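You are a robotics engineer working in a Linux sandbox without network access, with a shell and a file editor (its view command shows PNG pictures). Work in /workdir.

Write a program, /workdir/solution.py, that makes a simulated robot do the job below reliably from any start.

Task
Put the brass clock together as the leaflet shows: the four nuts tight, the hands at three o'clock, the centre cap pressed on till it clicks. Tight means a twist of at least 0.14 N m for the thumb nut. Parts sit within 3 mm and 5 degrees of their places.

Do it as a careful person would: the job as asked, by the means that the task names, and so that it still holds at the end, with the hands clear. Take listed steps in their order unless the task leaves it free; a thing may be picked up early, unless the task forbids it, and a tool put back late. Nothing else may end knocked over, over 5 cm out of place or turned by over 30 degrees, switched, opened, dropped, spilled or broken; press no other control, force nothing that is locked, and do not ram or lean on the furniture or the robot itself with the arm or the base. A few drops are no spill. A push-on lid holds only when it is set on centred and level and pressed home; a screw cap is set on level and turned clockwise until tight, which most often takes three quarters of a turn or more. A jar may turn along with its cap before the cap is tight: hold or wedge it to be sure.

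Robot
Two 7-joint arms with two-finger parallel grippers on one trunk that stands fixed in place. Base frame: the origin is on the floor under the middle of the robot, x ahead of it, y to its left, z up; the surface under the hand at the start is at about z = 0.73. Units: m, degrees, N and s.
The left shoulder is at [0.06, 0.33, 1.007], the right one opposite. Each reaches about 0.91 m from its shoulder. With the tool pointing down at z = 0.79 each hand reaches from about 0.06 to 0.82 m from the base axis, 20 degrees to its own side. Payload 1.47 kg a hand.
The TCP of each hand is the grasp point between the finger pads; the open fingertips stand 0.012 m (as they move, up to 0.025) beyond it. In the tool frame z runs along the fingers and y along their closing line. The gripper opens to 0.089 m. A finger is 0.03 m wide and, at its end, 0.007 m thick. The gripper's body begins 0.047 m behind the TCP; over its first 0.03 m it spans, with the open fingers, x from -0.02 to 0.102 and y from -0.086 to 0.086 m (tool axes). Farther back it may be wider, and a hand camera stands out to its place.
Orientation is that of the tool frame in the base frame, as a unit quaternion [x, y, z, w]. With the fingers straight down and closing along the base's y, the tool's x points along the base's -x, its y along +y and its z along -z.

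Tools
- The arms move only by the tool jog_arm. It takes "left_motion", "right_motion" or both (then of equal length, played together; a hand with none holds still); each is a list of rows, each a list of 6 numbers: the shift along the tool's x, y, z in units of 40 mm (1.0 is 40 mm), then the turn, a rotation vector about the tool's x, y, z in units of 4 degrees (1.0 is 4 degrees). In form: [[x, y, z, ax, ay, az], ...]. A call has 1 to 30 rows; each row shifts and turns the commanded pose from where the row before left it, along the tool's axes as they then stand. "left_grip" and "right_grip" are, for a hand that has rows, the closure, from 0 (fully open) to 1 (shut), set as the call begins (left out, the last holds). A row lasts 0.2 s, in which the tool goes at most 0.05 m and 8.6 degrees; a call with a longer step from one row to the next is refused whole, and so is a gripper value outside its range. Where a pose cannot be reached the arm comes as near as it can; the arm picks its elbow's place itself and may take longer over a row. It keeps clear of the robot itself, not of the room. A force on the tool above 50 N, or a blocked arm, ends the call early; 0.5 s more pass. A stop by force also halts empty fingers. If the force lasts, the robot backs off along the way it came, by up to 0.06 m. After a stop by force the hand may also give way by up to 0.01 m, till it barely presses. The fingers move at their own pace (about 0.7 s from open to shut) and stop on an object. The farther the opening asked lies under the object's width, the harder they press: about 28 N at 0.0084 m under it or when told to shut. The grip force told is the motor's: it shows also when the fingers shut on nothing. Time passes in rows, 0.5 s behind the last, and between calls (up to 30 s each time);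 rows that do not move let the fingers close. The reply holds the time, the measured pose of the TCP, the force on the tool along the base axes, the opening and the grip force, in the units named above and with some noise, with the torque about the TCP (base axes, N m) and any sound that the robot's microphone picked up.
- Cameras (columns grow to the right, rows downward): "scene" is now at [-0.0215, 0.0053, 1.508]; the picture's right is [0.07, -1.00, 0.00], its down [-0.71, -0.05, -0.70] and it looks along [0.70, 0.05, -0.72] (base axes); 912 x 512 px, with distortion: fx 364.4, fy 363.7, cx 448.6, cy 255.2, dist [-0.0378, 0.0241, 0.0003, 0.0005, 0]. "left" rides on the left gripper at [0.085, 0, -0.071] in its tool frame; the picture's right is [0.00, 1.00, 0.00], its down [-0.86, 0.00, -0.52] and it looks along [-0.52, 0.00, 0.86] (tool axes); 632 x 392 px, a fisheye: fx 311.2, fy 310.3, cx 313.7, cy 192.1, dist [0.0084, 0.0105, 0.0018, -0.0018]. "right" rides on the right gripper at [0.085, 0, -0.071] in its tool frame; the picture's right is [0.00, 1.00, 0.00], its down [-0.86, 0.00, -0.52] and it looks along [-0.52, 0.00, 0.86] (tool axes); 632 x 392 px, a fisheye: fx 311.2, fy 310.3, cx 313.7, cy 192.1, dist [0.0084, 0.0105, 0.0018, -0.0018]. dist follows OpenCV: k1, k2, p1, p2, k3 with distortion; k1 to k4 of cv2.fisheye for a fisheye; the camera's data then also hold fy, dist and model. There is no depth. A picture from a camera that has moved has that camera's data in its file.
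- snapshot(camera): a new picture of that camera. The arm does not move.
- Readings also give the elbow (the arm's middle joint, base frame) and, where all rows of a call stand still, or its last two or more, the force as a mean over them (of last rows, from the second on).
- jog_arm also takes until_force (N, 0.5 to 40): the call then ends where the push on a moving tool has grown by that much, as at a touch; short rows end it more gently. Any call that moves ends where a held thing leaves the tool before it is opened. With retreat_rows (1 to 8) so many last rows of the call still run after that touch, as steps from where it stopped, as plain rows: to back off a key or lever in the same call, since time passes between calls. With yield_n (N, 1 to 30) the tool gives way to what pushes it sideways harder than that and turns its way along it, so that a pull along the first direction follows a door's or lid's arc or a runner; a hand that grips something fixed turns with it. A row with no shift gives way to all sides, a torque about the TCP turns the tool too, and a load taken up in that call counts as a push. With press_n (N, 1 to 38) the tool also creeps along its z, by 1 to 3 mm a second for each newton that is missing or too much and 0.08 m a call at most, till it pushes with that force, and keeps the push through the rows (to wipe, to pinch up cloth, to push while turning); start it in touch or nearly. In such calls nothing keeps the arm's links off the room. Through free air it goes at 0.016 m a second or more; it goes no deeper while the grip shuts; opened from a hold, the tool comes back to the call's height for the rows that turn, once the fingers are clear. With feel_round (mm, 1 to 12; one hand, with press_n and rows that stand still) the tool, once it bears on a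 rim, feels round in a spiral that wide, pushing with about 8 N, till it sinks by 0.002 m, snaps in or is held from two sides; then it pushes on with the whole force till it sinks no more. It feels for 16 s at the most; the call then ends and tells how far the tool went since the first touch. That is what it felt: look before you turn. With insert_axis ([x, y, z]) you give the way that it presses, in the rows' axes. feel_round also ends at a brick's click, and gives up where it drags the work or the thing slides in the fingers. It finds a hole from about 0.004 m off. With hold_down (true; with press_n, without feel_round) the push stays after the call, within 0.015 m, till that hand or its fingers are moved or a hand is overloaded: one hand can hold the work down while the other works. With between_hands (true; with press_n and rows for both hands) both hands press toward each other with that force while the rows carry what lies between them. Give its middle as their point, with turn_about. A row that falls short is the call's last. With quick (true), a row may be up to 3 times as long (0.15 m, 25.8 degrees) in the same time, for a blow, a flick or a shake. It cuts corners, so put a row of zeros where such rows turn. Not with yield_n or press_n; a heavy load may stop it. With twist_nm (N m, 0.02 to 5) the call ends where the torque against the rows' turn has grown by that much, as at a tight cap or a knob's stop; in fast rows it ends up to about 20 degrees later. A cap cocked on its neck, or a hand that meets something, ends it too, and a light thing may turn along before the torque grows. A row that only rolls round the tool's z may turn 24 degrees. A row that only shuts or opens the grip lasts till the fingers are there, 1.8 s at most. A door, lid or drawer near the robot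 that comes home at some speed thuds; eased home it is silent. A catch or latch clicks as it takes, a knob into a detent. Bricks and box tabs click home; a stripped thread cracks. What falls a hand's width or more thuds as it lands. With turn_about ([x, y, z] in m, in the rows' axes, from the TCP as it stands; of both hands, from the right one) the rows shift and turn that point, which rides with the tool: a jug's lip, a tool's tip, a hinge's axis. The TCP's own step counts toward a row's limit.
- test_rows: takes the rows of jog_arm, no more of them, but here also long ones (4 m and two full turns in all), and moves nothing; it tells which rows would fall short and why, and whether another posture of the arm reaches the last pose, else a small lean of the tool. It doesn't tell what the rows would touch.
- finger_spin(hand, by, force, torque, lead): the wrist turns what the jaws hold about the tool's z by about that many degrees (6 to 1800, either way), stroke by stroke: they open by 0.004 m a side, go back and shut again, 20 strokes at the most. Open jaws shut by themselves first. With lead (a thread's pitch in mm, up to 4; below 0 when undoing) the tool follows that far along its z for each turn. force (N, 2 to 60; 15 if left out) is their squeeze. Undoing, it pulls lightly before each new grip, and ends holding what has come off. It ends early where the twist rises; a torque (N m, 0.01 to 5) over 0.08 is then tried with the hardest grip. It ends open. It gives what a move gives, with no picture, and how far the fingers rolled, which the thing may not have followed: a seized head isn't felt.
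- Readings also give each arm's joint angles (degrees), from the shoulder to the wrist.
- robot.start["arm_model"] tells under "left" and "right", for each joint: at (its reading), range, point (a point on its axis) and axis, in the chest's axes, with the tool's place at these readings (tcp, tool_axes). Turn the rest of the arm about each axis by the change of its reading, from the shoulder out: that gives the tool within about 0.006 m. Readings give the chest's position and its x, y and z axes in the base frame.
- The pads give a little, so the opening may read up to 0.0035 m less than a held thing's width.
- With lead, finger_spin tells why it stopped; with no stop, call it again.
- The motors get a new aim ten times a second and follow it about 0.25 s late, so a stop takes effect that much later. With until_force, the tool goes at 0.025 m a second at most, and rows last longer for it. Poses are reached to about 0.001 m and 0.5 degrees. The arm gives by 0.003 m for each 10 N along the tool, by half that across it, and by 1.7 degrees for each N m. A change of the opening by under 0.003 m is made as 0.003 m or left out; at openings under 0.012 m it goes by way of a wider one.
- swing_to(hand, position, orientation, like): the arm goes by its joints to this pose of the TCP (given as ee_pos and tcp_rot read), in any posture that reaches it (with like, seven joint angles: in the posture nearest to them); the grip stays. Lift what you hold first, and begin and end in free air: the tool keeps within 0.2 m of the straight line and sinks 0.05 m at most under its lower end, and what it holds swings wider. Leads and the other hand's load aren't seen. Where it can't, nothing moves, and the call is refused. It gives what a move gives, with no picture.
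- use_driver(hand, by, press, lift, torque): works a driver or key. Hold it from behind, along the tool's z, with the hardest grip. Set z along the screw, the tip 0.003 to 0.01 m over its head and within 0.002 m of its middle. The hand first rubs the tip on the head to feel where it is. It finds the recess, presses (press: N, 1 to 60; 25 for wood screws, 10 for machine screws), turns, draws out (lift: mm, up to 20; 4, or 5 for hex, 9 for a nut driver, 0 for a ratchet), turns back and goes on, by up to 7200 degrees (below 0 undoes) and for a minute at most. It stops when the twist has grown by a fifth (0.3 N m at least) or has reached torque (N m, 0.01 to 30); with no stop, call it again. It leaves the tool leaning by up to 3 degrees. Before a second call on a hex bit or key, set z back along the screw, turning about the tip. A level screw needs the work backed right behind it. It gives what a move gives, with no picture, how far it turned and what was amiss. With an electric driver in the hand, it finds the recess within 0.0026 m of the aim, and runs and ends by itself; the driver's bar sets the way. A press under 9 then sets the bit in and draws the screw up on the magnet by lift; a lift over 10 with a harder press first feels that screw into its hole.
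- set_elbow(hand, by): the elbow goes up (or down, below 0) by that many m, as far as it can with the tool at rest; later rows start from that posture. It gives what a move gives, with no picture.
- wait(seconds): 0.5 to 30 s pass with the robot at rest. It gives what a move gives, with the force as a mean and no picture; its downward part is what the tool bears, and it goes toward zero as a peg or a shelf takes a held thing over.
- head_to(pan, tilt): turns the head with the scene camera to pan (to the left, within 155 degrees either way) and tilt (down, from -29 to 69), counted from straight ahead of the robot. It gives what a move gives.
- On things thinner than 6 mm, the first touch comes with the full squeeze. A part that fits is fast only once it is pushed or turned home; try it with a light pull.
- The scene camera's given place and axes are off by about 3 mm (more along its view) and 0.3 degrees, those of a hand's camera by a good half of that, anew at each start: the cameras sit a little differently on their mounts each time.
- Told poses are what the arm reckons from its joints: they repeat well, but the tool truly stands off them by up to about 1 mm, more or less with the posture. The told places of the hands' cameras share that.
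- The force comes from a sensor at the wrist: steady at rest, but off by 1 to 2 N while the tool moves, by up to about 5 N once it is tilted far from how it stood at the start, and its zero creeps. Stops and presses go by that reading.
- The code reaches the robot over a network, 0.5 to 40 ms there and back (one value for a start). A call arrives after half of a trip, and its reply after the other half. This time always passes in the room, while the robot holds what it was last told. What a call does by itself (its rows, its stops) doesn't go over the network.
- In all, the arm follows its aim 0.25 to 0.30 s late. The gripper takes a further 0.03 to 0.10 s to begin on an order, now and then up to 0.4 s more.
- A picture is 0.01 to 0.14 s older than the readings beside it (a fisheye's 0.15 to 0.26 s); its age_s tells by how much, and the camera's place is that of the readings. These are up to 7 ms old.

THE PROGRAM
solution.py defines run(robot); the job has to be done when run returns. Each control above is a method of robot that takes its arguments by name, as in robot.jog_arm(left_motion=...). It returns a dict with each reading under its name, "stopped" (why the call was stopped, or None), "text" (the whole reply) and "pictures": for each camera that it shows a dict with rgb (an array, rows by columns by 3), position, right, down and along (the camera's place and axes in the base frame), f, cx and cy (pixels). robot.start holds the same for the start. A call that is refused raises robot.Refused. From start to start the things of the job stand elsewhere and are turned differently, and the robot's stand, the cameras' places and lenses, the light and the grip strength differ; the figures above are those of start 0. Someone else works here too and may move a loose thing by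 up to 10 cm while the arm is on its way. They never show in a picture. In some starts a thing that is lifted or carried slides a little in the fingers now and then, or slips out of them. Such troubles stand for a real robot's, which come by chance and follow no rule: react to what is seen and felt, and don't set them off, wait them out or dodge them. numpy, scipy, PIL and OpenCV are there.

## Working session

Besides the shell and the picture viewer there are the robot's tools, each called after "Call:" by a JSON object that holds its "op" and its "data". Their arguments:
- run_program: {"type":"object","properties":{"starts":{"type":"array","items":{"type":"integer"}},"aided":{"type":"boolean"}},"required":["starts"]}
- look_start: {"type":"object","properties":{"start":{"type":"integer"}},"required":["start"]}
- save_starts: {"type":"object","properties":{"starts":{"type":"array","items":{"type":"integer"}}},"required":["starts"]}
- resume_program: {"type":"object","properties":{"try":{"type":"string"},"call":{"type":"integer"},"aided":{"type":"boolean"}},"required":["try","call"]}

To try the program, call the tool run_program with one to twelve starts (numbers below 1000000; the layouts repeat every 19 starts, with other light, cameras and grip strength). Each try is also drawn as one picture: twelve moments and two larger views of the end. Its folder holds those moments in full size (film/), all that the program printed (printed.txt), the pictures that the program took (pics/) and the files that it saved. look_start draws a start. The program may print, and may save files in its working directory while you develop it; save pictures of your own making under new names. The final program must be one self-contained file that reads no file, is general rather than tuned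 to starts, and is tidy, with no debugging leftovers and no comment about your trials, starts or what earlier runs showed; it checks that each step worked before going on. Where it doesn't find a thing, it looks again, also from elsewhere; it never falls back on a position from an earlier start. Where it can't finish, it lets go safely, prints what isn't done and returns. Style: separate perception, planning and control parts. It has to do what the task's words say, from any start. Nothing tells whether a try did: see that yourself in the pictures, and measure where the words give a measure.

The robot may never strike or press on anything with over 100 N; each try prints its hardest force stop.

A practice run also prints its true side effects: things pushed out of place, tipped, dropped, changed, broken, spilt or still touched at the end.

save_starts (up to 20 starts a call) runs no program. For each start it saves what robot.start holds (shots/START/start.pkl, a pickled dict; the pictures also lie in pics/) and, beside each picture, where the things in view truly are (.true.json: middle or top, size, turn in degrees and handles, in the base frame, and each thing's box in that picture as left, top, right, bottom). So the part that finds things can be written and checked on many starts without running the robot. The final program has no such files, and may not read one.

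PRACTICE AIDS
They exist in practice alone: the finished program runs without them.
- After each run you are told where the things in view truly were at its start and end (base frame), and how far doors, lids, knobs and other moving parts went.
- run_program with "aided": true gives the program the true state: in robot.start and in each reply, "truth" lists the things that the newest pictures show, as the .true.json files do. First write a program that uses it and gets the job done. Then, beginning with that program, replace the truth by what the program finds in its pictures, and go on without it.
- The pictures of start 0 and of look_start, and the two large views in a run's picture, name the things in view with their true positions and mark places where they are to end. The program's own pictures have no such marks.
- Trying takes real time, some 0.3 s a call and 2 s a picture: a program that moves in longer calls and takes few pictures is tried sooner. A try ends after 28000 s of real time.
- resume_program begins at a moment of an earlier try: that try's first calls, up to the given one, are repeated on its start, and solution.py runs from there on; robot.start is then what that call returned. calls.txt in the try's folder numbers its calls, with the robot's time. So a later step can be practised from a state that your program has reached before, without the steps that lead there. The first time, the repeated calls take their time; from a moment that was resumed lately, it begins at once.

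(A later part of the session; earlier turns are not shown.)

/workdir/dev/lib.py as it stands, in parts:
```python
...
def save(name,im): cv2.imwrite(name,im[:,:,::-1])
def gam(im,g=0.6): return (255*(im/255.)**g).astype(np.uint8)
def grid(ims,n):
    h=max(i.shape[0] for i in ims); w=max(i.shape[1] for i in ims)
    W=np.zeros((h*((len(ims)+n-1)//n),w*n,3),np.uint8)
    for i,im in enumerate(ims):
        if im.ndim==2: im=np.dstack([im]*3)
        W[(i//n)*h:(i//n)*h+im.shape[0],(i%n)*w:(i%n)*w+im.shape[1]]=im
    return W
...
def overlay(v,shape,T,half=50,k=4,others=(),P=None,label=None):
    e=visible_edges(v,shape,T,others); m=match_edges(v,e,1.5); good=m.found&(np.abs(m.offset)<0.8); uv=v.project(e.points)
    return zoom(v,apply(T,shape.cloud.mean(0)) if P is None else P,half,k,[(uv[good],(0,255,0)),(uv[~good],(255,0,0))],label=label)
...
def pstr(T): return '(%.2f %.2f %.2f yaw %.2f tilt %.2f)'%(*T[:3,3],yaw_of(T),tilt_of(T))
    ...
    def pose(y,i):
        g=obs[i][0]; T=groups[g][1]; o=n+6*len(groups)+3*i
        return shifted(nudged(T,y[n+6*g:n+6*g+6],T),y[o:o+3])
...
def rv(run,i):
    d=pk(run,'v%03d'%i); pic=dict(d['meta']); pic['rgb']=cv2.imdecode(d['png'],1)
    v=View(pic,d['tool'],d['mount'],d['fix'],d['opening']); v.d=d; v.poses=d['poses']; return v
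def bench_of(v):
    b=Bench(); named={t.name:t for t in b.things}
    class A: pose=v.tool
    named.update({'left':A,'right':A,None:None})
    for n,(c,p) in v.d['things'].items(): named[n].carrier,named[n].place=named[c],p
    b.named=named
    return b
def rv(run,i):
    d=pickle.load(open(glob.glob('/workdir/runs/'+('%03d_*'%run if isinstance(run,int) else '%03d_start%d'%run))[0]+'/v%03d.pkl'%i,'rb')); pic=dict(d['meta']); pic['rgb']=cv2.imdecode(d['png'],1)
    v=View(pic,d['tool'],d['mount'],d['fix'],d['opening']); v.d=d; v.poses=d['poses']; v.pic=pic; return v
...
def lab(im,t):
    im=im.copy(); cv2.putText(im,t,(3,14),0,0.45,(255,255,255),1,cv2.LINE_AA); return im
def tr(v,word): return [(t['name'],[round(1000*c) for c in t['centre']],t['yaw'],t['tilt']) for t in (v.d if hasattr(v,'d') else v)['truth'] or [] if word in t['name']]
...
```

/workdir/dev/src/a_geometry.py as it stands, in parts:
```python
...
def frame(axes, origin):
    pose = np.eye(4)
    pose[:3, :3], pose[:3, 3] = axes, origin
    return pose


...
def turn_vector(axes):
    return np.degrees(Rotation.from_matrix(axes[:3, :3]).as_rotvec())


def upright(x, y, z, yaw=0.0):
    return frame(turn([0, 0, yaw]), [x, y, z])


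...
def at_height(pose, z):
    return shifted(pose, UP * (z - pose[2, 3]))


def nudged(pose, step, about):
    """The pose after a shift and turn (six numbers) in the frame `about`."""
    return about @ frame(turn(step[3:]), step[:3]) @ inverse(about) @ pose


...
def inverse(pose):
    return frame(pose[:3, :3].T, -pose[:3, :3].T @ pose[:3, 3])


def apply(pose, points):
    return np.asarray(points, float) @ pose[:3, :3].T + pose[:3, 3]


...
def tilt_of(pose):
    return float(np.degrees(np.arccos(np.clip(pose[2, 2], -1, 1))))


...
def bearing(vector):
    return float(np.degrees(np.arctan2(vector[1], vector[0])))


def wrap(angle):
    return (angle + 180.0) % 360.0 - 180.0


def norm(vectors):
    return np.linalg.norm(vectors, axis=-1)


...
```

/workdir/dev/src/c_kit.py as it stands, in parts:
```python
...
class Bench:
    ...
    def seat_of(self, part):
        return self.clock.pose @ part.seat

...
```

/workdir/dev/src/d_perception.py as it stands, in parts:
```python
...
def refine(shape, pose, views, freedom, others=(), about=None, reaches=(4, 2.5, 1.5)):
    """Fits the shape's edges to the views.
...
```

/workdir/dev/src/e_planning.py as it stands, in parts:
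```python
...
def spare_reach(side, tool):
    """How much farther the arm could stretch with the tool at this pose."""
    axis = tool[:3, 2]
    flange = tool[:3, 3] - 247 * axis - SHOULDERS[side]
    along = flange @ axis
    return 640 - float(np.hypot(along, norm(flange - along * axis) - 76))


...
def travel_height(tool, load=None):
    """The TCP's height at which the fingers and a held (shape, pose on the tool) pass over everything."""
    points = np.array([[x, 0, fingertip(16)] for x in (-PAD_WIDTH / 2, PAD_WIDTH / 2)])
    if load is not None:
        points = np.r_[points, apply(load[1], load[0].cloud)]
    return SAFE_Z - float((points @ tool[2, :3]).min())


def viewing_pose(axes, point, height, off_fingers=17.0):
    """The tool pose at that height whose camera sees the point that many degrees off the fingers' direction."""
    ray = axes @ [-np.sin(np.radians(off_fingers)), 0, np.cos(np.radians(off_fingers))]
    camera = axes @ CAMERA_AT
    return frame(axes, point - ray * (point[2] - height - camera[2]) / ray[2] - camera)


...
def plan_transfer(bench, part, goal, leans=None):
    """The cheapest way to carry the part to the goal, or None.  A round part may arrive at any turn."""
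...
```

```bash
cd /workdir; cat dev/lib.py | head -150; cat dev/devaid.py | head -120; tail -30 runs/021_start13/notes.txt
```

```text
"""dev helper: loads the source modules into one namespace, plus drawing aids"""
import glob, pickle, json, sys
import numpy as np, cv2
np.set_printoptions(suppress=True,linewidth=200,precision=2,threshold=200)
for _f in sorted(glob.glob('/workdir/dev/src/*.py')):
    exec(compile(open(_f).read(),_f,'exec'),globals())
def pk(run,name): return pickle.load(open(glob.glob('/workdir/runs/%03d_*'%run)[0]+'/'+name+'.pkl','rb'))
def save(name,im): cv2.imwrite(name,im[:,:,::-1])
def gam(im,g=0.6): return (255*(im/255.)**g).astype(np.uint8)
def grid(ims,n):
    h=max(i.shape[0] for i in ims); w=max(i.shape[1] for i in ims)
    W=np.zeros((h*((len(ims)+n-1)//n),w*n,3),np.uint8)
    for i,im in enumerate(ims):
        if im.ndim==2: im=np.dstack([im]*3)
        W[(i//n)*h:(i//n)*h+im.shape[0],(i%n)*w:(i%n)*w+im.shape[1]]=im
    return W
def zoom(v,P,half=50,k=4,pts=(),g=0.75,label=None):
    """crop of view v around world point P with overlays [(uv,colour)]"""
    u=np.round(v.project(np.array(P,float))).astype(int)
    im=cv2.copyMakeBorder(v.rgb,400,400,400,400,cv2.BORDER_CONSTANT)[u[1]+400-half:u[1]+400+half,u[0]+400-half:u[0]+400+half]
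    im=gam(cv2.resize(im,None,fx=k,fy=k,interpolation=cv2.INTER_CUBIC),g)
    for uv,col in pts:
        for q in (uv-u+half+0.5)*k-0.5: cv2.circle(im,(int(q[0]*16),int(q[1]*16)),16,col,-1,cv2.LINE_AA,4)
    if label: cv2.putText(im,label,(3,14),0,0.45,(255,255,255),1,cv2.LINE_AA)
    return im
def overlay(v,shape,T,half=50,k=4,others=(),P=None,label=None):
    e=visible_edges(v,shape,T,others); m=match_edges(v,e,1.5); good=m.found&(np.abs(m.offset)<0.8); uv=v.project(e.points)
    return zoom(v,apply(T,shape.cloud.mean(0)) if P is None else P,half,k,[(uv[good],(0,255,0)),(uv[~good],(255,0,0))],label=label)
def top(v,T,z,half,res=0.15):
    a=np.arange(half,-half,-res); A,B=np.meshgrid(a,a,indexing='ij')
    uv=v.project(apply(T,np.stack([A,B,np.full_like(A,z)],-1))).astype(np.float32)
    return cv2.remap(v.rgb,uv[...,0],uv[...,1],cv2.INTER_CUBIC)
CAL9=frame(turn(np.degrees([0.00118664,0.00325112,-0.00099745])),[-0.509,-0.410,0.312])
def v3(name,fix=None):
    d=pk(3,name); c=d['pic']; s=d['read']
    h=min(('left','right'),key=lambda h:np.linalg.norm(np.array(c['position'])-s[h+'_ee_pos']))
    return mkview(c,(CAL9 if h=='left' else np.eye(4)) if fix is None else fix)
def mkview(c,fix=np.eye(4)): return View(c,told_pose(c)@inverse(MOUNT0),MOUNT0,fix,89.)
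MOUNT0=frame(turn([0,-31.15,0])@np.array([[0,-1.,0],[1,0,0],[0,0,1]]),[85,0,-70.5])
def pstr(T): return '(%.2f %.2f %.2f yaw %.2f tilt %.2f)'%(*T[:3,3],yaw_of(T),tilt_of(T))
def tune(make,p0,groups,sig=0.35,free=(3,3,0.3,0,0,0),psig=1.5,reaches=(3,2,1.5,1.5)):
    """fits shape parameters; groups=[(views,pose,others)], each view may shift by sig mm"""
    from scipy.spatial import cKDTree
    names=list(p0); x=np.array([p0[k] for k in names],float); x0=x.copy()
    obs=[(g,v,(G[2] if len(G)>2 else ())) for g,G in enumerate(groups) for v in G[0]]
    n=len(x); N=n+6*len(groups)+3*len(obs); y=np.zeros(N); y[:n]=x
    S=np.r_[np.full(n,psig),np.tile(np.maximum(free,1e-3),len(groups)),np.full(3*len(obs),max(sig,1e-3))]
    def pose(y,i):
        g=obs[i][0]; T=groups[g][1]; o=n+6*len(groups)+3*i
        return shifted(nudged(T,y[n+6*g:n+6*g+6],T),y[o:o+3])
    for reach in reaches:
        sh=make(**dict(zip(names,y[:n]))); alts=[make(**dict(zip(names,y[:n]+0.15*e))) for e in np.eye(n)]
        H=np.diag(1/S**2); b=-(y-np.r_[x0,np.zeros(N-n)])/S**2; sup=[]
        for i,(g,v,oth) in enumerate(obs):
            T=pose(y,i); e=visible_edges(v,sh,T,oth); m=match_edges(v,e,reach); w=edge_weights(m,reach)/0.7**2; J=np.zeros((len(w),N)); own=apply(inverse(T),e.points)
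            if not len(w): continue
            for k,a in enumerate(alts):
                ea=a.edges(apply(inverse(T),v.eye)); d,j=cKDTree(ea.points).query(own); dv=ea.points[j]-own; dv-=ea.along[j]*np.sum(dv*ea.along[j],1)[:,None]
                J[:,k]=np.where(norm(dv)<0.4,np.sum((v.project(apply(T,own+dv))-m.pixels)*m.normal,1)/0.15,0)
            for k in list(range(n+6*g,n+6*g+6))+list(range(n+6*len(groups)+3*i,n+6*len(groups)+3*i+3)):
                y2=y.copy(); y2[k]+=0.01; J[:,k]=np.sum((v.project(apply(pose(y2,i),own))-m.pixels)*m.normal,1)/0.01
            H+=J.T@(w[:,None]*J); b+=J.T@(w*m.offset); sup.append(np.mean(m.found&(abs(m.offset)<0.9)))
        y=y+np.linalg.solve(H,b)
    sd=np.sqrt(np.diag(np.linalg.inv(H)))
    print(' '.join('%s=%.2f(%.2f)'%(k,a,s) for k,a,s in zip(names,y,sd)),'| support %.2f'%np.mean(sup))
    return dict(zip(names,y[:n])),make(**dict(zip(names,y[:n]))),[pose(y,i) for i in range(len(obs))]
def note(*a): pass
def rv(run,i):
    d=pk(run,'v%03d'%i); pic=dict(d['meta']); pic['rgb']=cv2.imdecode(d['png'],1)
    v=View(pic,d['tool'],d['mount'],d['fix'],d['opening']); v.d=d; v.poses=d['poses']; return v
def bench_of(v):
    b=Bench(); named={t.name:t for t in b.things}
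    class A: pose=v.tool
    named.update({'left':A,'right':A,None:None})
    for n,(c,p) in v.d['things'].items(): named[n].carrier,named[n].place=named[c],p
    b.named=named
    return b
def rv(run,i):
    d=pickle.load(open(glob.glob('/workdir/runs/'+('%03d_*'%run if isinstance(run,int) else '%03d_start%d'%run))[0]+'/v%03d.pkl'%i,'rb')); pic=dict(d['meta']); pic['rgb']=cv2.imdecode(d['png'],1)
    v=View(pic,d['tool'],d['mount'],d['fix'],d['opening']); v.d=d; v.poses=d['poses']; v.pic=pic; return v
def nviews(run): return len(glob.glob('/workdir/runs/%03d_start%d/v*.pkl'%run))
def raw(run,i): return pickle.load(open('/workdir/runs/%03d_start%d/v%03d.pkl'%(*run,i),'rb'))
def lab(im,t):
    im=im.copy(); cv2.putText(im,t,(3,14),0,0.45,(255,255,255),1,cv2.LINE_AA); return im
def tr(v,word): return [(t['name'],[round(1000*c) for c in t['centre']],t['yaw'],t['tilt']) for t in (v.d if hasattr(v,'d') else v)['truth'] or [] if word in t['name']]
import re
def events(run,word):
    out=[]
    for l in open('/workdir/runs/%03d_start%d/notes.txt'%run):
        m=re.match(r'c(\d+) v(-?\d+) +(.*)',l)
        if m and m.group(3).startswith(word): out.append((int(m.group(2)),m.group(3)))
    return out
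CAL=pickle.load(open('/workdir/dev/cal19.pkl','rb'))
def rvc(run,i):
    v=rv(run,i)
    if run[0]==19: v.fix=CAL[run[1],v.d['side']]
    return v
# ---- development aids (not in the final program) ----
import pickle, base64, time as _time
np.set_printoptions(suppress=True, linewidth=200, precision=2)
DEV = {"calls": 0, "done": [], "views": 0, "t": 0.0}
class DevStop(Exception): pass
class DevRobot:
    def __init__(self, robot):
        self._r = robot; self.start = robot.start; self.Refused = robot.Refused
        if DEV_STATE:
            fake = dict(position=[0, 0, 0], right=[1, 0, 0], down=[0, 1, 0], along=[0, 0, 1])
            self.start = dict(robot.wait(seconds=0.5), pictures={"left": fake, "right": fake})
    def __getattr__(self, name):
        def call(**kw):
            DEV["calls"] += 1
            r = getattr(self._r, name)(**kw)
            DEV["t"] = r.get("time_s", DEV["t"])
            if r.get("truth"): DEV["truth"] = r["truth"]
            log = open("log.txt", "a"); log.write("%d %s %s\n   %s\n" % (DEV["calls"], name, {k: (len(v) if k.endswith("motion") else v) for k, v in kw.items()}, _brief(r["text"]))); log.close()
            for word in ("heard",):
                if word in r["text"]: note("  SOUND", [l for l in r["text"].split("\n") if word in l][0][:120])
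            return r
        return call
def _brief(text):
    return " | ".join(l for l in text.split("\n") if not any(w in l for w in ("elbow:", "chest", "head pan", "truth", "allow a turn")))[:1500]
def _fmt(a):
    if isinstance(a, Fit): return "%s s%.2f n%d" % (_fmt(a.pose), a.support, a.count)
    if isinstance(a, np.ndarray) and a.shape == (4, 4): return "(%.2f %.2f %.2f yaw %.2f%s)" % (*a[:3, 3], yaw_of(a), " tilt %.1f" % tilt_of(a) if tilt_of(a) > 0.05 else "")
    if isinstance(a, np.ndarray): return "[" + " ".join("%.2f" % x for x in a.ravel()) + "]"
    if isinstance(a, float): return "%.2f" % a
    return str(a)
def note(*a):
    with open("notes.txt", "a") as f: f.write("c%d v%d " % (DEV["calls"], DEV["views"] - 1) + " ".join(_fmt(x) for x in a) + "\n")
def _things(maker):
    return {t.name: (getattr(t.carrier, "name", None) or getattr(t.carrier, "side", None), t.place) for t in maker.bench.things}
def dev_view(arm, picture, view):
    meta = {k: v for k, v in picture.items() if k != "rgb"}
    maker = DEV["maker"]
    pickle.dump({"meta": meta, "call": DEV["calls"], "side": arm.side, "tool": view.tool, "mount": arm.mount, "fix": view.fix, "opening": view.opening,
                 "things": _things(maker), "poses": {t.name: t.pose for t in maker.bench.things}, "truth": DEV.get("truth"), "png": cv2.imencode(".png", picture["rgb"])[1]}, open("v%03d.pkl" % DEV["views"], "wb"))
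    DEV["views"] += 1
def _key(name): return re.sub(r"^(put on the|screw on) ", "", name).replace(" ", "_")
def dev_steps(maker, steps):
    def wrapped(name, step):
        def call():
            step(); dev_done(maker, name)
        return call
    steps = [(n, wrapped(n, s)) for n, s in steps if n not in DEV["done"] and _key(n) not in DEV_SKIP]
    names = [_key(n) for n, _ in steps]
    return steps[:names.index(DEV_UNTIL) + 1] if DEV_UNTIL in names else steps
def dev_done(maker, name):
    DEV["done"].append(name)
    note("== done", name, "t=%.0f" % DEV["t"])
    state = {"dev": {k: DEV[k] for k in ("calls", "done", "views")}, "things": _things(maker), "seats": {t.name: t.seat for t in maker.bench.things}, "table": maker.bench.table.maps if maker.bench.table else None,
             "arms": {s: {k: v for k, v in vars(a).items() if k not in ("robot", "reply")} for s, a in maker.rig.arms.items()}}
    pickle.dump(state, open("state_%s.pkl" % _key(name), "wb"))
def dev_restore(maker):
    DEV["maker"] = maker
    attempt = maker.attempt
    def guarded(step):
        try: return attempt(step)
        except Exception:
            import traceback; note("CRASH", traceback.format_exc()); raise
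    maker.attempt = guarded
    if not DEV_STATE: return
    import zlib
    state = pickle.loads(zlib.decompress(base64.b64decode(DEV_STATE)))
    DEV.update(state["dev"]); DEV["calls"] += 1
    named = {t.name: t for t in maker.bench.things}; named.update(maker.rig.arms); named[None] = None
    for n, (c, p) in state["things"].items(): named[n].carrier, named[n].place = named[c], squared_up(p)
    if state["table"]: maker.bench.table = TableTop.__new__(TableTop); maker.bench.table.maps = state["table"]
    for s, v in state["arms"].items(): vars(maker.rig.arms[s]).update(v)
    for n, p in state.get("seats", {}).items(): named[n].seat = p
c491 v79   hold 0.95 unmoved 0.92 ref 1.00 63 [-0.22 0.01 0.23] [-0.03 -0.89 -0.00]
c491 v79   clock (611.36 5.41 745.74 yaw 2.79) s0.81 n651 [0.11 0.07 -0.26]
c495 v79   sink 3.00 [-0.44 -0.10 5.82] F [-1.40 1.00 2.00]
c498 v79   thread  True [-1.22 -0.10 -1.10] [-2.90 1.80 0.70] 142.60
c501 v79   spin [-1.01 -1.72 30.70] [-0.70 1.40 2.30] 143.00 33.60 ['head pan, tilt: [5.6, 46.3]', 'fingers rolled: 1080.0', 'strokes: 7']
c502 v79   spin [-0.81 -1.12 27.10] [-0.30 1.50 2.40] -3.20 33.60 ['fingers rolled: 777.0', 'strokes: 7', 'stopped: the twist at the wrist rose to the torque asked for']
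c509 v80   clock (610.80 4.73 745.92 yaw 3.21) s0.80 n623 [-0.56 -0.68 -0.08]
c509 v80   seated 0.95 74 (0.08 0.11 0.51 yaw -0.00)
c509 v80 == done screw on nut 3 t=1165
c512 v81 take nut 4 right yaw 13 lean 0 (577.36 -255.34 743.96 yaw -2.11) s0.90 n73 [2.39 1.56 -0.04]
c520 v82   gripped w 21.1 off [0.70 -0.34 -0.04] F [-0.60 1.60 2.60] (577.50 -254.95 743.98 yaw -2.11) s1.00 n63 moved [0.14 0.39 -0.02]
c520 v82   in hand [-0.46 -0.15 21.26] plan [0.00 0.00 21.20]
c525 v83   hold 0.97 unmoved 0.97 ref 1.00 63 [-0.09 0.00 0.07] [-0.04 -0.32 -0.00]
c525 v83   clock (610.73 4.49 745.93 yaw 3.11) s0.82 n200 [-0.06 -0.24 -0.07]
c529 v84   hold 0.89 unmoved 0.90 ref 1.00 63 [-0.18 -0.02 0.20] [-0.03 -0.46 0.00]
c529 v84   clock (610.63 4.42 745.25 yaw 3.16) s0.72 n404 [-0.10 -0.07 -0.75]
c533 v84   sink 3.00 [-0.02 -0.24 6.04] F [0.10 2.20 0.30]
c536 v84   thread  True [0.59 -0.17 -0.60] [-1.50 0.80 0.40] 144.40
c539 v84   spin [0.58 -1.39 32.10] [-0.70 1.60 2.60] 141.50 32.40 ['head pan, tilt: [5.6, 46.3]', 'fingers rolled: 1080.0', 'strokes: 7']
c540 v84   spin [0.68 -1.39 30.00] [-0.80 1.70 2.70] -10.50 32.40 ['fingers rolled: 787.0', 'strokes: 7', 'stopped: the twist at the wrist rose to the torque asked for']
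c547 v85   clock (610.79 3.41 745.42 yaw 3.71) s0.79 n396 [0.16 -1.00 -0.58]
c547 v85   seated 0.93 74 (0.19 0.15 -0.04 yaw -0.00)
c547 v85 == done screw on nut 4 t=1348
c548 v85 SETBACK the right arm fell short of its target
c551 v85 SETBACK the right arm fell short of its target
c554 v85 SETBACK the right arm fell short of its target
c557 v85 SETBACK the right arm fell short of its target
c560 v85 SETBACK the right arm fell short of its target
c563 v85 SETBACK the right arm fell short of its target
c567 v85 END ['put on the dial']
```

```bash
cd /workdir; cat > /tmp/t1.py <<'E'
exec(open('/workdir/dev/lib.py').read())
v=rv((21,13),85); b=bench_of(v)
print(pstr(b.dial.pose))
p=plan_transfer(b,b.dial,b.seat_of(b.dial))
tool=b.dial.pose@p.grasp
print(p.side,tool[:3,3],bearing(tool[:3,0]),180-tilt_of(tool),spare_reach(p.side,tool),spare_reach(p.side,at_height(tool,travel_height(tool))))
middle=apply(b.dial.pose,[0,0,b.dial.shape.top/2])
vp=viewing_pose(tool[:3,:3],middle,travel_height(tool),17+b.dial.shape.radius/8)
print(vp[:3,3],spare_reach(p.side,vp))
got=frame(tool[:3,:3],[774.3,-324.3,878.1]); print(spare_reach('right',got))
E
python /tmp/t1.py
```

```text
(783.87 -342.90 730.00 yaw -25.32 tilt 0.00)
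right [ 759.29 -307.38  767.42] 34.68203879275501 2.247550000333831e-05 16.29886343646035 5.389248008468826
[ 789.79 -338.81  877.4 ] -24.29620042502563
-9.155928028443554
```

```bash
cd /workdir; grep -n "c27[0-9]\|c28[0-9]\|c26[5-9]" runs/021_start14/notes.txt; grep -c . runs/021_start14/notes.txt; grep "hold" runs/021_start*/notes.txt | awk '{print $1,$2,$4,$6,$8,$9,$10,$11,$12,$13,$14,$15}' | awk '$3<0.8*$5 || $3-$4>0.08'
```

```text
88:c271 v45   gripped w 15.1 off [0.55 0.26 -0.32] F [0.20 -0.10 -0.20] (661.46 -140.78 743.98 yaw -4.38) s0.88 n58 moved [0.29 -0.07 -0.02]
89:c271 v45   in hand [-0.23 -0.02 14.67] plan [0.00 0.00 14.28]
90:c276 v46   hold 0.63 unmoved 0.20 ref 0.88 63 [-1.00 0.05 5.91] [-0.15 8.92 -0.01]
91:c276 v46   clock (607.09 19.91 746.02 yaw 1.54) s0.70 n349 [-1.05 -0.48 0.02]
92:c277 v46 SETBACK the right arm fell short of its target
93:c283 v47   hold 0.95 unmoved 0.37 ref 0.88 62 [0.10 -0.02 5.01] [0.16 -9.31 -0.01]
94:c283 v47   clock (607.17 19.92 745.97 yaw 1.24) s0.70 n368 [0.08 0.01 -0.03]
95:c287 v48   hold 0.95 unmoved 0.94 ref 0.88 62 [-0.59 -0.00 0.72] [0.04 0.15 0.00]
96:c287 v48   clock (607.31 20.17 745.70 yaw 1.34) s0.81 n236 [0.14 0.25 -0.30]
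315
runs/021_start0/notes.txt:c239 v40 0.81 0.69 0.69 57 [0.04 -0.18 0.02] [0.71 0.19 0.00]
runs/021_start0/notes.txt:c243 v41 0.98 0.64 0.69 56 [-0.15 -0.34 0.16] [1.24 0.18 0.00]
runs/021_start0/notes.txt:c250 v42 0.94 0.62 0.69 51 [-0.15 -0.20 -0.52] [0.46 -2.18 0.00]
runs/021_start0/notes.txt:c338 v57 0.96 0.87 0.82 53 [0.24 -0.06 -0.36] [0.08 -0.83 -0.00]
runs/021_start0/notes.txt:c605 v95 0.79 0.66 0.84 38 [-0.64 0.10 0.54] [0.02 3.10 0.00]
runs/021_start0/notes.txt:c700 v111 0.79 0.70 0.67 33 [-0.47 0.05 0.12] [-0.01 3.28 0.00]
runs/021_start13/notes.txt:c211 v35 0.90 0.82 0.87 90 [0.17 0.02 -0.12] [-0.16 0.16 -0.00]
runs/021_start13/notes.txt:c253 v42 0.98 0.57 0.98 51 [-0.32 -0.20 -0.28] [0.33 -1.27 0.00]
runs/021_start13/notes.txt:c317 v53 0.96 0.84 0.88 55 [-0.07 -0.03 -0.36] [0.02 -0.47 -0.00]
runs/021_start14/notes.txt:c249 v42 0.80 0.72 0.89 71 [-0.34 0.04 0.29] [0.04 -1.28 0.00]
runs/021_start14/notes.txt:c276 v46 0.63 0.20 0.88 63 [-1.00 0.05 5.91] [-0.15 8.92 -0.01]
runs/021_start14/notes.txt:c283 v47 0.95 0.37 0.88 62 [0.10 -0.02 5.01] [0.16 -9.31 -0.01]
runs/021_start14/notes.txt:c294 v49 0.95 0.71 0.88 62 [-0.47 -0.06 0.29] [0.29 -1.20 0.00]
runs/021_start14/notes.txt:c387 v65 0.91 0.47 0.76 54 [-0.11 0.05 -0.53] [-0.12 -0.91 0.00]
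runs/021_start14/notes.txt:c547 v87 0.84 0.08 0.95 67 [0.09 0.00 2.75] [0.10 0.03 0.00]
runs/021_start14/notes.txt:c551 v88 0.90 0.16 0.95 67 [-0.10 -0.01 2.72] [0.05 -0.95 0.00]
runs/021_start14/notes.txt:c677 v106 1.00 0.85 0.88 41 [-1.15 0.02 1.05] [0.02 -1.49 -0.00]
runs/021_start14/notes.txt:c710 v111 0.51 0.15 0.92 75 [-0.47 0.09 -0.58] [-0.02 -1.55 0.11]
runs/021_start14/notes.txt:c714 v112 0.64 0.29 0.92 75 [-0.10 0.07 -1.00] [-0.04 -1.51 0.13]
runs/021_start14/notes.txt:c721 v113 0.60 0.39 0.92 75 [-0.33 0.06 -0.63] [-0.03 -2.64 0.06]
runs/021_start14/notes.txt:c825 v129 0.79 0.59 0.65 33 [0.02 0.00 -0.43] [0.01 3.49 -0.00]
```

```bash
cd /workdir; cat > /tmp/t2.py <<'E'
exec(open('/workdir/dev/lib.py').read())
import time
ims=[]
for i,name in ((45,'pillar'),(46,'pillar'),(47,'pillar'),(87,'nut'),(88,'nut'),(111,'dial'),(112,'dial'),(113,'dial')):
    v=rv((21,14),i); b=bench_of(v)
    held=[t for t in b.parts if not isinstance(t.carrier,Thing) and t.carrier is not None]
    if not held: 
        ims.append(lab(gam(cv2.resize(v.rgb[100:392,166:466],None,fx=1.4,fy=1.4)),str(i))); continue
    part=held[0]
    pads, expected = v.tool @ upright(0, 0, 18), v.tool @ part.place
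    res=[]
    t=time.time()
    for x in (0,-4,4):
        for z in (0,3,6,9,12,-3):
            for s in (0,-8,8):
                f=refine(part.shape, nudged(expected,[x,0,z,0,s,0],pads), [v], [1.5, 0.3, 1.5, 0.5, 3, 0.5 * part.keyed], about=pads, reaches=(3, 1.5))
                ch=inverse(pads)@f.pose@inverse(expected)@pads
                res.append((f.support,f.count,ch[:3,3],turn_vector(ch),f,(x,z,s)))
    res.sort(key=lambda r:-r[0])
    print(i,part.name,time.time()-t, tr(v,name)[:4])
    for r in res[:4]: print('   %.2f'%r[0],r[1],r[2],r[3],r[5])
    ims.append(overlay(v,part.shape,res[0][4].pose,105,2,label=str(i)))
save('pics/a.png',grid(ims,4))
E
python /tmp/t2.py
```

```text
46 pillar 1 0.46904540061950684 [('clock pillar', [630, 55, 863], -81.0, 0), ('clock pillar', [658, -186, 767], -94.0, 0), ('clock pillar', [655, -230, 767], -94.0, 0), ('clock pillar', [652, -275, 767], -94.0, 0)]
   0.97 62 [-3.39  0.03 12.47] [ 0.01  0.3  -0.  ] (-4, 12, 0)
   0.92 62 [-1.65  0.03 10.54] [-0.02 -0.32 -0.  ] (0, 9, 0)
   0.75 63 [-2.79  0.16 12.73] [-0.45  4.56 -0.03] (-4, 12, 8)
   0.71 62 [-3.65 -0.02 12.23] [ 0.06 -2.59 -0.  ] (-4, 12, -8)
47 pillar 1 0.47704052925109863 [('clock pillar', [641, 62, 870], -81.0, 9), ('clock pillar', [658, -186, 767], -94.0, 0), ('clock pillar', [655, -230, 767], -94.0, 0), ('clock pillar', [652, -275, 767], -94.0, 0)]
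   0.98 62 [-0.55 -0.    5.7 ] [ 0.2  -9.11 -0.01] (0, 6, -8)
   0.95 62 [ 0.1  -0.02  5.01] [ 0.16 -9.31 -0.01] (0, 3, -8)
   0.90 63 [-3.21 -0.02  8.54] [ 0.1  -8.   -0.01] (-4, 9, -8)
   0.87 62 [ 2.3  -0.09  2.65] [ -0.05 -10.11   0.  ] (4, 0, -8)
87 nut 3 0.441378116607666 [('minute hand', [631, -364, 748], -94.0, 0), ('thumb nut', [666, 78, 801], -15.0, 0)]
   0.93 67 [-1.36  0.08  4.32] [ 0.02 -0.45  0.  ] (0, 6, 8)
   0.91 67 [-0.86  0.08  3.79] [ 0.05 -0.87  0.  ] (0, 3, 0)
   0.90 67 [-1.08  0.08  4.03] [ 0.01 -1.96 -0.  ] (0, 3, -8)
   0.90 67 [-0.55  0.05  3.42] [0.04 0.32 0.  ] (0, 3, 8)
88 nut 3 0.47682929039001465 [('minute hand', [631, -364, 748], -94.0, 0), ('thumb nut', [666, 78, 801], -15.0, 0)]
   0.96 67 [-1.25  0.05  4.11] [ 0.01 -2.57 -0.  ] (0, 3, -8)
   0.96 67 [-3.02  0.16  6.17] [-0.07 -3.2  -0.  ] (-4, 9, 0)
   0.94 67 [-1.1   0.05  3.89] [ 0.04 -1.89  0.  ] (0, 3, 0)
   0.94 67 [-1.52 -0.    4.54] [ 0.   -2.68  0.  ] (0, 6, 0)
111 hour hand 0.4954497814178467 [('clock dial', [604, 17, 800], -87.0, 0)]
   0.51 75 [-0.47  0.09 -0.58] [-0.02 -1.55  0.11] (0, 0, 0)
   0.51 75 [-1.05  0.07  0.08] [ 0.01 -4.27 -0.03] (0, 0, -8)
   0.49 75 [ 0.73  0.08 -1.91] [ 0.   -0.44  0.1 ] (0, -3, 0)
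   0.48 75 [-4.11  0.13  3.4 ] [-0.09 -6.45  0.15] (-4, 3, -8)
112 hour hand 0.5010042190551758 [('clock dial', [604, 17, 800], -87.0, 0)]
   0.65 75 [-0.93  0.06 -0.04] [-0.03 -4.23  0.07] (0, 0, -8)
   0.64 75 [-0.1   0.07 -1.  ] [-0.04 -1.51  0.13] (0, 0, 0)
   0.61 75 [ 0.92  0.06 -2.1 ] [-0.04 -0.8   0.16] (0, -3, 0)
   0.61 75 [-3.26  0.15  2.33] [-0.07 -3.72  0.15] (-4, 3, 0)
113 hour hand 0.5049328804016113 [('clock dial', [604, 17, 800], -87.0, 0)]
   0.69 75 [-3.92  0.    3.3 ] [ 0.01 -7.45 -0.1 ] (-4, 3, -8)
   0.64 75 [-0.94  0.04  0.12] [-0.01 -5.3  -0.05] (0, 0, -8)
   0.60 75 [-0.33  0.06 -0.63] [-0.03 -2.64  0.06] (0, 0, 0)
   0.59 75 [-3.57  0.06  2.02] [-0.    3.65 -0.05] (-4, 3, 8)
```

View /workdir/pics/a.png

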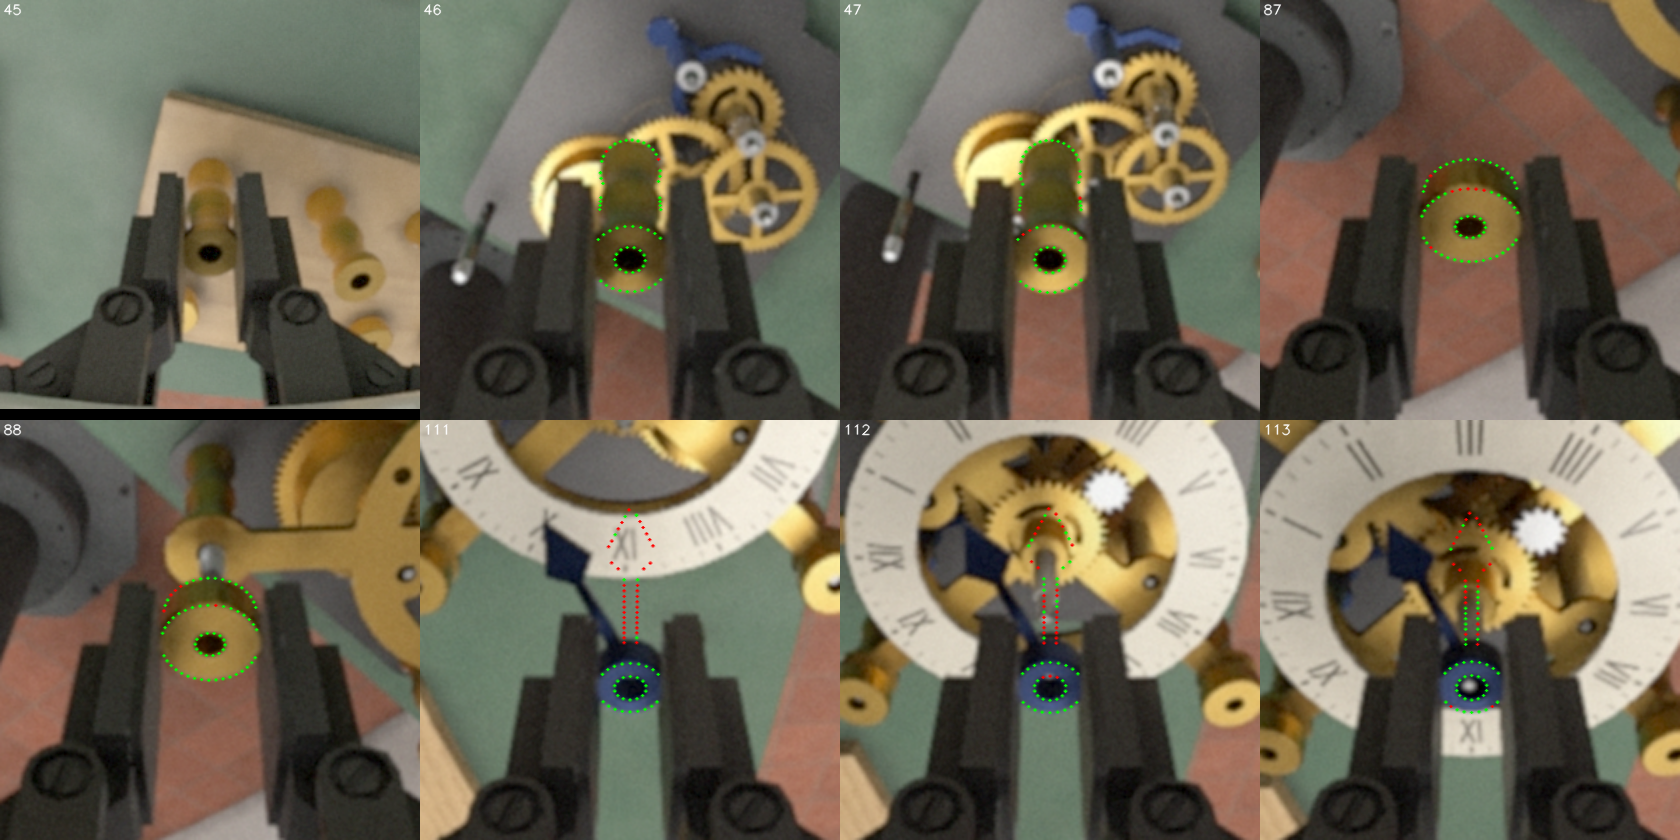

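```bash
cd /workdir; cat > /tmp/t3.py <<'E'
exec(open('/workdir/dev/lib.py').read())
import os
names={'anchor':'anchor','escape wheel':'escape','barrel':'barrel','large wheel':'large','medium wheel':'medium','pillar':'pillar','front plate':'front','nut':'nut','dial':'dial','hour wheel':'hour wheel','hour hand':'hour hand','minute hand':'minute hand','back plate':'back'}
for d in sorted(glob.glob('runs/019*')+glob.glob('runs/02*')):
    run=(int(d[5:8]),int(d.split('start')[1])); ref={}
    files=sorted(glob.glob(d+'/v*.pkl')); prev=None
    for f in files:
        r=pickle.load(open(f,'rb'))
        held=[n for n,(c,p) in r['things'].items() if c==r['side']]
        if held and r['truth']:
            n=held[0]; w=[v for k,v in names.items() if n.startswith(k)]
            if w:
                def rel(r):
                    c=[t for t in r['truth'] or [] if w[0] in t['name'] and 'tray' not in t['name']]
                    if not c: return None
                    t=min(c,key=lambda t:norm(1000*np.array(t['centre'])-r['tool'][:3,3]))
                    p=apply(inverse(r['tool']),1000*np.array(t['centre']))
                    return (p,t['yaw']-bearing(r['tool'][:3,0]),t['tilt']) if norm(p)<90 else None
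                if prev is not None and prev['things'][n][0]!=r['side']: ref[n]=rel(prev)
                a,b=ref.get(n),rel(r)
                if a and b:
                    dp=b[0]-a[0]; dy=wrap(b[1]-a[1])
                    if norm(dp)>2.2 or abs(dy)>4 or b[2]>4: print(run,f[-8:-4],n,dp.round(1),'yaw %.0f tilt %.0f'%(dy,b[2]),'lean %.0f'%(180-tilt_of(r['tool'])))
        prev=r
E
python /tmp/t3.py
```

```text
(19, 1) v089 pillar 4 [-2.5 -0.5  0.3] yaw 2 tilt 4 lean 1
(19, 1) v090 pillar 4 [-2.3 -0.2 -0.3] yaw 2 tilt 0 lean 4
(19, 10) v047 pillar 2 [-0.4  0.2 -0.4] yaw -6 tilt 0 lean 0
(19, 10) v048 pillar 2 [-0.5  0.9 -0.4] yaw -6 tilt 0 lean 0
(19, 10) v057 pillar 4 [-0.1  0.2 -0.1] yaw -5 tilt 1 lean 0
(19, 10) v058 pillar 4 [-0.7 -0.2 -0.5] yaw -6 tilt 0 lean 0
(19, 12) v030 large wheel [-0.1  0.2  5.7] yaw -0 tilt 1 lean 0
(19, 12) v031 large wheel [0.6 0.3 5.2] yaw -0 tilt 0 lean 0
(19, 3) v022 escape wheel [ 0.5 -0.4 -0.2] yaw 5 tilt 0 lean 0
(19, 3) v023 escape wheel [-0.1 -0.2 -0.1] yaw 5 tilt 1 lean 1
(19, 3) v048 pillar 2 [-0.5 -1.   2.2] yaw 1 tilt 1 lean 1
(19, 4) v035 medium wheel [-0.   0.5  3. ] yaw -2 tilt 0 lean 0
(19, 4) v036 medium wheel [-0.7  0.4  3.3] yaw -2 tilt 1 lean 1
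(19, 4) v081 dial [-22.2  -5.8  12.8] yaw -19 tilt 24 lean 18
(19, 4) v082 dial [-18.5  -2.4   6.2] yaw -17 tilt 12 lean 19
(19, 4) v101 hour hand [-1.9  7.9  0. ] yaw -25 tilt 4 lean 0
(19, 4) v102 hour hand [-2.   8.3  0.1] yaw -25 tilt 4 lean 0
(19, 5) v176 hour hand [-0.3  3.8 -0.1] yaw -13 tilt 0 lean 0
(19, 6) v059 pillar 2 [ 0.3 -0.4  0.2] yaw -0 tilt 6 lean 6
(19, 6) v060 pillar 2 [-4.7 -0.1 -1.5] yaw -14 tilt 20 lean 6
(19, 7) v085 dial [ 0.3 -0.4  0.1] yaw 0 tilt 9 lean 12
(19, 7) v086 dial [-0.2 -0.4  0.1] yaw -0 tilt 8 lean 12
(19, 7) v106 minute hand [ 0.6 -0.1  0.2] yaw 0 tilt 42 lean 42
(19, 7) v110 minute hand [ 0.5 -0.2  0.3] yaw 0 tilt 42 lean 42
(19, 7) v114 minute hand [ 0.8 -0.7  0.4] yaw -0 tilt 41 lean 42
(19, 7) v118 minute hand [ 0.8 -0.5  0.2] yaw 1 tilt 42 lean 42
(19, 8) v225 dial [ 0.7  0.5 -1.2] yaw 8 tilt 42 lean 42
(19, 8) v230 dial [ 0.1  0.1 -3.8] yaw 9 tilt 42 lean 42
(19, 8) v231 dial [ 0.8 -0.3 -3.9] yaw 0 tilt 2 lean 0
(19, 8) v232 dial [ 0.3 -0.3 -3.7] yaw 0 tilt 1 lean 1
(19, 8) v235 dial [ 0.1 -0.3 -9.7] yaw 9 tilt 42 lean 42
(19, 8) v236 dial [ 0.5 -0.8 -9.9] yaw 0 tilt 1 lean 1
(19, 8) v239 dial [  0.7  -0.1 -10.5] yaw 9 tilt 42 lean 42
(19, 8) v240 dial [  0.6  -0.5 -10. ] yaw 1 tilt 9 lean 9
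(20, 10) v039 dial [-2.9 -0.1  3.3] yaw 1 tilt 5 lean 30
(20, 10) v042 dial [-6.6  1.1  7. ] yaw 1 tilt 11 lean 42
(20, 10) v083 dial [ 0.4  0.2 -2.2] yaw 1 tilt 3 lean 1
(20, 10) v088 hour wheel [ 0.6  0.2 -0.5] yaw 6 tilt 0 lean 1
(20, 10) v089 hour wheel [ 0.9  0.9 -0.8] yaw 6 tilt 1 lean 1
(20, 11) v027 dial [-17.7   3.1   2.6] yaw 17 tilt 19 lean 18
(20, 11) v061 pillar 2 [ 0.4 -0.2 -0.2] yaw -6 tilt 0 lean 0
(20, 11) v062 pillar 2 [ 1.  -0.4  0.1] yaw -6 tilt 0 lean 0
(20, 11) v063 pillar 2 [ 0.8 -0.3 -0.2] yaw -6 tilt 0 lean 1
(20, 11) v079 dial [ 0.4  1.1 -3. ] yaw 1 tilt 4 lean 1
(20, 11) v085 hour wheel [ 0.3  0.3 -0.9] yaw 4 tilt 0 lean 1
(21, 13) v042 pillar 1 [ 0.2 -0.3  0.3] yaw -5 tilt 1 lean 12
(21, 13) v053 pillar 3 [-0.6 -0.5 -0. ] yaw -7 tilt 0 lean 0
(21, 14) v046 pillar 1 [-2.2 -0.4 11.5] yaw -8 tilt 0 lean 12
(21, 14) v047 pillar 1 [-2.6 -0.7 10.8] yaw -8 tilt 9 lean 3
(21, 14) v048 pillar 1 [-3.  -0.3 11.3] yaw -8 tilt 0 lean 12
(21, 14) v049 pillar 1 [-2.7 -0.5 10.2] yaw -8 tilt 1 lean 12
(21, 14) v065 pillar 4 [-0.1 -0.6 -0.2] yaw -7 tilt 0 lean 0
(21, 14) v107 hour wheel [ 0.3 -0.3 -0.2] yaw 5 tilt 1 lean 1
(21, 14) v111 hour hand [-3.  -7.6 -0.3] yaw 26 tilt 4 lean 0
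(21, 14) v112 hour hand [-2.8 -7.8 -0.1] yaw 26 tilt 4 lean 0
(21, 14) v113 hour hand [-3.  -7.5  0.5] yaw 25 tilt 4 lean 1
```

```bash
cd /workdir; grep -h -E "spin|thread" runs/021_start{0,14}/notes.txt | cut -c1-200; grep -h -E "turn |led" runs/021_start{0,14}/notes.txt | cut -c1-120
```

```text
c413 v68   thread  True [-0.72 0.19 -1.50] [-2.10 0.80 -1.70] 142.60
c416 v68   spin [0.42 1.23 28.60] [-0.50 0.40 0.00] 145.00 33.30 ['head pan, tilt: [3.8, 45.7]', 'fingers rolled: 1080.0', 'strokes: 7']
c417 v68   spin [0.42 0.43 25.70] [-0.10 0.20 -0.30] -49.90 32.60 ['fingers rolled: 799.0', 'strokes: 8', 'stopped: the twist at the wrist rose to the torque asked for']
c453 v73   thread  True [-0.33 0.49 -1.30] [-0.10 -0.40 -0.90] 143.40
c456 v73   spin [-0.77 -0.51 31.30] [-0.10 -0.40 -0.10] 144.60 32.90 ['head pan, tilt: [3.8, 45.7]', 'fingers rolled: 1080.0', 'strokes: 7']
c457 v73   spin [-0.57 -0.61 29.10] [-0.40 -0.70 -0.10] 8.20 32.90 ['fingers rolled: 794.0', 'strokes: 7', 'stopped: the twist at the wrist rose to the torque asked for']
c491 v78   thread  True [-1.14 -0.50 -0.10] [-1.40 -0.80 -2.70] 141.60
c494 v78   spin [-1.31 -0.45 30.40] [-0.30 -1.00 0.00] 142.80 33.70 ['head pan, tilt: [3.8, 45.7]', 'fingers rolled: 1080.0', 'strokes: 7']
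c495 v78   spin [-1.11 -1.05 29.10] [-0.50 -0.60 0.00] -19.00 32.90 ['fingers rolled: 777.0', 'strokes: 7', 'stopped: the twist at the wrist rose to the torque asked for']
c529 v83   thread  True [-0.26 -0.11 0.00] [-1.70 -1.40 -1.30] 144.00
c532 v83   spin [-0.18 -1.89 31.30] [-0.70 -0.50 -0.30] 142.50 32.60 ['head pan, tilt: [3.8, 45.7]', 'fingers rolled: 1080.0', 'strokes: 7']
c533 v83   spin [0.62 -1.79 29.90] [-0.90 -0.70 -0.20] -5.70 32.60 ['fingers rolled: 787.0', 'strokes: 7', 'stopped: the twist at the wrist rose to the torque asked for']
c480 v78   thread  True [-0.40 -0.11 -0.90] [-0.90 -0.50 -1.90] 143.80
c483 v78   spin [0.69 -0.37 31.30] [0.50 -0.20 0.30] 145.00 32.80 ['head pan, tilt: [-0.6, 45.8]', 'fingers rolled: 1080.0', 'strokes: 7']
c484 v78   spin [-0.11 -0.37 30.10] [0.10 -0.10 0.40] 5.30 33.60 ['fingers rolled: 792.0', 'strokes: 7', 'stopped: the twist at the wrist rose to the torque asked for']
c520 v83   thread  True [0.23 -0.98 1.60] [1.50 -1.60 -4.00] 142.60
c523 v83   spin [0.23 -0.30 31.00] [0.20 0.30 -0.30] 143.00 32.80 ['head pan, tilt: [-0.6, 45.8]', 'fingers rolled: 1080.0', 'strokes: 7']
c524 v83   spin [-0.27 -0.00 25.90] [0.20 -0.10 -0.40] -45.90 33.30 ['fingers rolled: 803.0', 'strokes: 8', 'stopped: the twist at the wrist rose to the torque asked for']
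c577 v91   spin [0.47 -0.24 29.10] [0.70 -0.10 0.60] 163.30 32.80 ['head pan, tilt: [-0.6, 45.8]', 'fingers rolled: 1080.0', 'strokes: 7']
c578 v91   spin [0.07 -0.94 25.90] [0.40 -0.20 0.70] 163.10 32.80 ['head pan, tilt: [-0.6, 45.8]', 'fingers rolled: 1080.0', 'strokes: 7']
c579 v91   spin [-0.23 -0.84 25.60] [0.30 0.00 0.90] 18.90 33.30 ['fingers rolled: 17.0', 'strokes: 2', 'stopped: the twist at the wrist rose to the torque asked for']
c615 v96   thread  True [0.31 -0.31 0.00] [-0.10 0.00 -0.30] 143.60
c618 v96   spin [0.60 -0.50 30.50] [0.60 -0.10 0.00] 140.30 33.60 ['head pan, tilt: [-0.6, 45.8]', 'fingers rolled: 1080.0', 'strokes: 7']
c619 v96   spin [0.70 -1.00 25.70] [-0.30 -0.10 -0.20] -7.00 33.30 ['fingers rolled: 787.0', 'strokes: 7', 'stopped: the twist at the wrist rose to the torque asked for']
c352 v59   turn anchor 0.77 159 (0.44 -0.10 0.12 yaw -1.24)
c416 v68   spin [0.42 1.23 28.60] [-0.50 0.40 0.00] 145.00 33.30 ['head pan, tilt: [3.8, 45.7]', 'fingers rolled: 1080.0
c417 v68   spin [0.42 0.43 25.70] [-0.10 0.20 -0.30] -49.90 32.60 ['fingers rolled: 799.0', 'strokes: 8', 'stopped: the 
c456 v73   spin [-0.77 -0.51 31.30] [-0.10 -0.40 -0.10] 144.60 32.90 ['head pan, tilt: [3.8, 45.7]', 'fingers rolled: 10
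c457 v73   spin [-0.57 -0.61 29.10] [-0.40 -0.70 -0.10] 8.20 32.90 ['fingers rolled: 794.0', 'strokes: 7', 'stopped: the
c494 v78   spin [-1.31 -0.45 30.40] [-0.30 -1.00 0.00] 142.80 33.70 ['head pan, tilt: [3.8, 45.7]', 'fingers rolled: 108
c495 v78   spin [-1.11 -1.05 29.10] [-0.50 -0.60 0.00] -19.00 32.90 ['fingers rolled: 777.0', 'strokes: 7', 'stopped: th
c532 v83   spin [-0.18 -1.89 31.30] [-0.70 -0.50 -0.30] 142.50 32.60 ['head pan, tilt: [3.8, 45.7]', 'fingers rolled: 10
c533 v83   spin [0.62 -1.79 29.90] [-0.90 -0.70 -0.20] -5.70 32.60 ['fingers rolled: 787.0', 'strokes: 7', 'stopped: the
c682 v108   turn hour hand 0.95 43 (-0.15 -0.03 0.01 yaw 0.29)
c682 v108   turn minute hand 0.70 109 (-0.01 0.01 0.03 yaw -0.02)
c730 v115   turn hour hand 0.95 43 (-0.14 0.08 0.02 yaw -0.10)
c730 v115   turn minute hand 0.79 68 (-0.01 0.10 0.06 yaw -0.58)
c400 v67   turn anchor 0.86 163 (-0.16 0.17 -0.08 yaw 1.14)
c483 v78   spin [0.69 -0.37 31.30] [0.50 -0.20 0.30] 145.00 32.80 ['head pan, tilt: [-0.6, 45.8]', 'fingers rolled: 1080
c484 v78   spin [-0.11 -0.37 30.10] [0.10 -0.10 0.40] 5.30 33.60 ['fingers rolled: 792.0', 'strokes: 7', 'stopped: the t
c523 v83   spin [0.23 -0.30 31.00] [0.20 0.30 -0.30] 143.00 32.80 ['head pan, tilt: [-0.6, 45.8]', 'fingers rolled: 1080
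c524 v83   spin [-0.27 -0.00 25.90] [0.20 -0.10 -0.40] -45.90 33.30 ['fingers rolled: 803.0', 'strokes: 8', 'stopped: th
c577 v91   spin [0.47 -0.24 29.10] [0.70 -0.10 0.60] 163.30 32.80 ['head pan, tilt: [-0.6, 45.8]', 'fingers rolled: 1080
c578 v91   spin [0.07 -0.94 25.90] [0.40 -0.20 0.70] 163.10 32.80 ['head pan, tilt: [-0.6, 45.8]', 'fingers rolled: 1080
c579 v91   spin [-0.23 -0.84 25.60] [0.30 0.00 0.90] 18.90 33.30 ['fingers rolled: 17.0', 'strokes: 2', 'stopped: the tw
c618 v96   spin [0.60 -0.50 30.50] [0.60 -0.10 0.00] 140.30 33.60 ['head pan, tilt: [-0.6, 45.8]', 'fingers rolled: 1080
c619 v96   spin [0.70 -1.00 25.70] [-0.30 -0.10 -0.20] -7.00 33.30 ['fingers rolled: 787.0', 'strokes: 7', 'stopped: the
c762 v120   turn hour hand 0.95 43 (-0.13 0.17 -0.02 yaw 24.84)
c762 v120   turn minute hand 0.76 109 (0.04 -0.39 -0.12 yaw -0.08)
c774 v121   led -25.64 11.20 [0.50 0.40 0.50] None
c779 v122   turn hour hand 0.95 43 (0.16 0.16 0.01 yaw 17.47)
c779 v122   turn minute hand 0.73 109 (0.41 -0.30 -0.18 yaw -9.32)
c789 v123   led -18.27 10.90 [0.30 0.80 0.10] None
c794 v124   turn hour hand 0.95 43 (0.30 0.28 -0.03 yaw -2.02)
c794 v124   turn minute hand 0.76 109 (0.29 -0.36 -0.26 yaw -28.43)
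c804 v125   led 29.23 2.80 [0.00 0.40 0.20] None
c809 v126   turn hour hand 0.95 43 (0.31 0.25 -0.04 yaw -2.00)
c809 v126   turn minute hand 0.72 109 (0.32 -0.34 -0.19 yaw 0.19)
c857 v133   turn hour hand 0.91 43 (0.34 0.38 -0.09 yaw -2.07)
c857 v133   turn minute hand 0.75 68 (-0.02 -0.26 -0.06 yaw -0.12)
```

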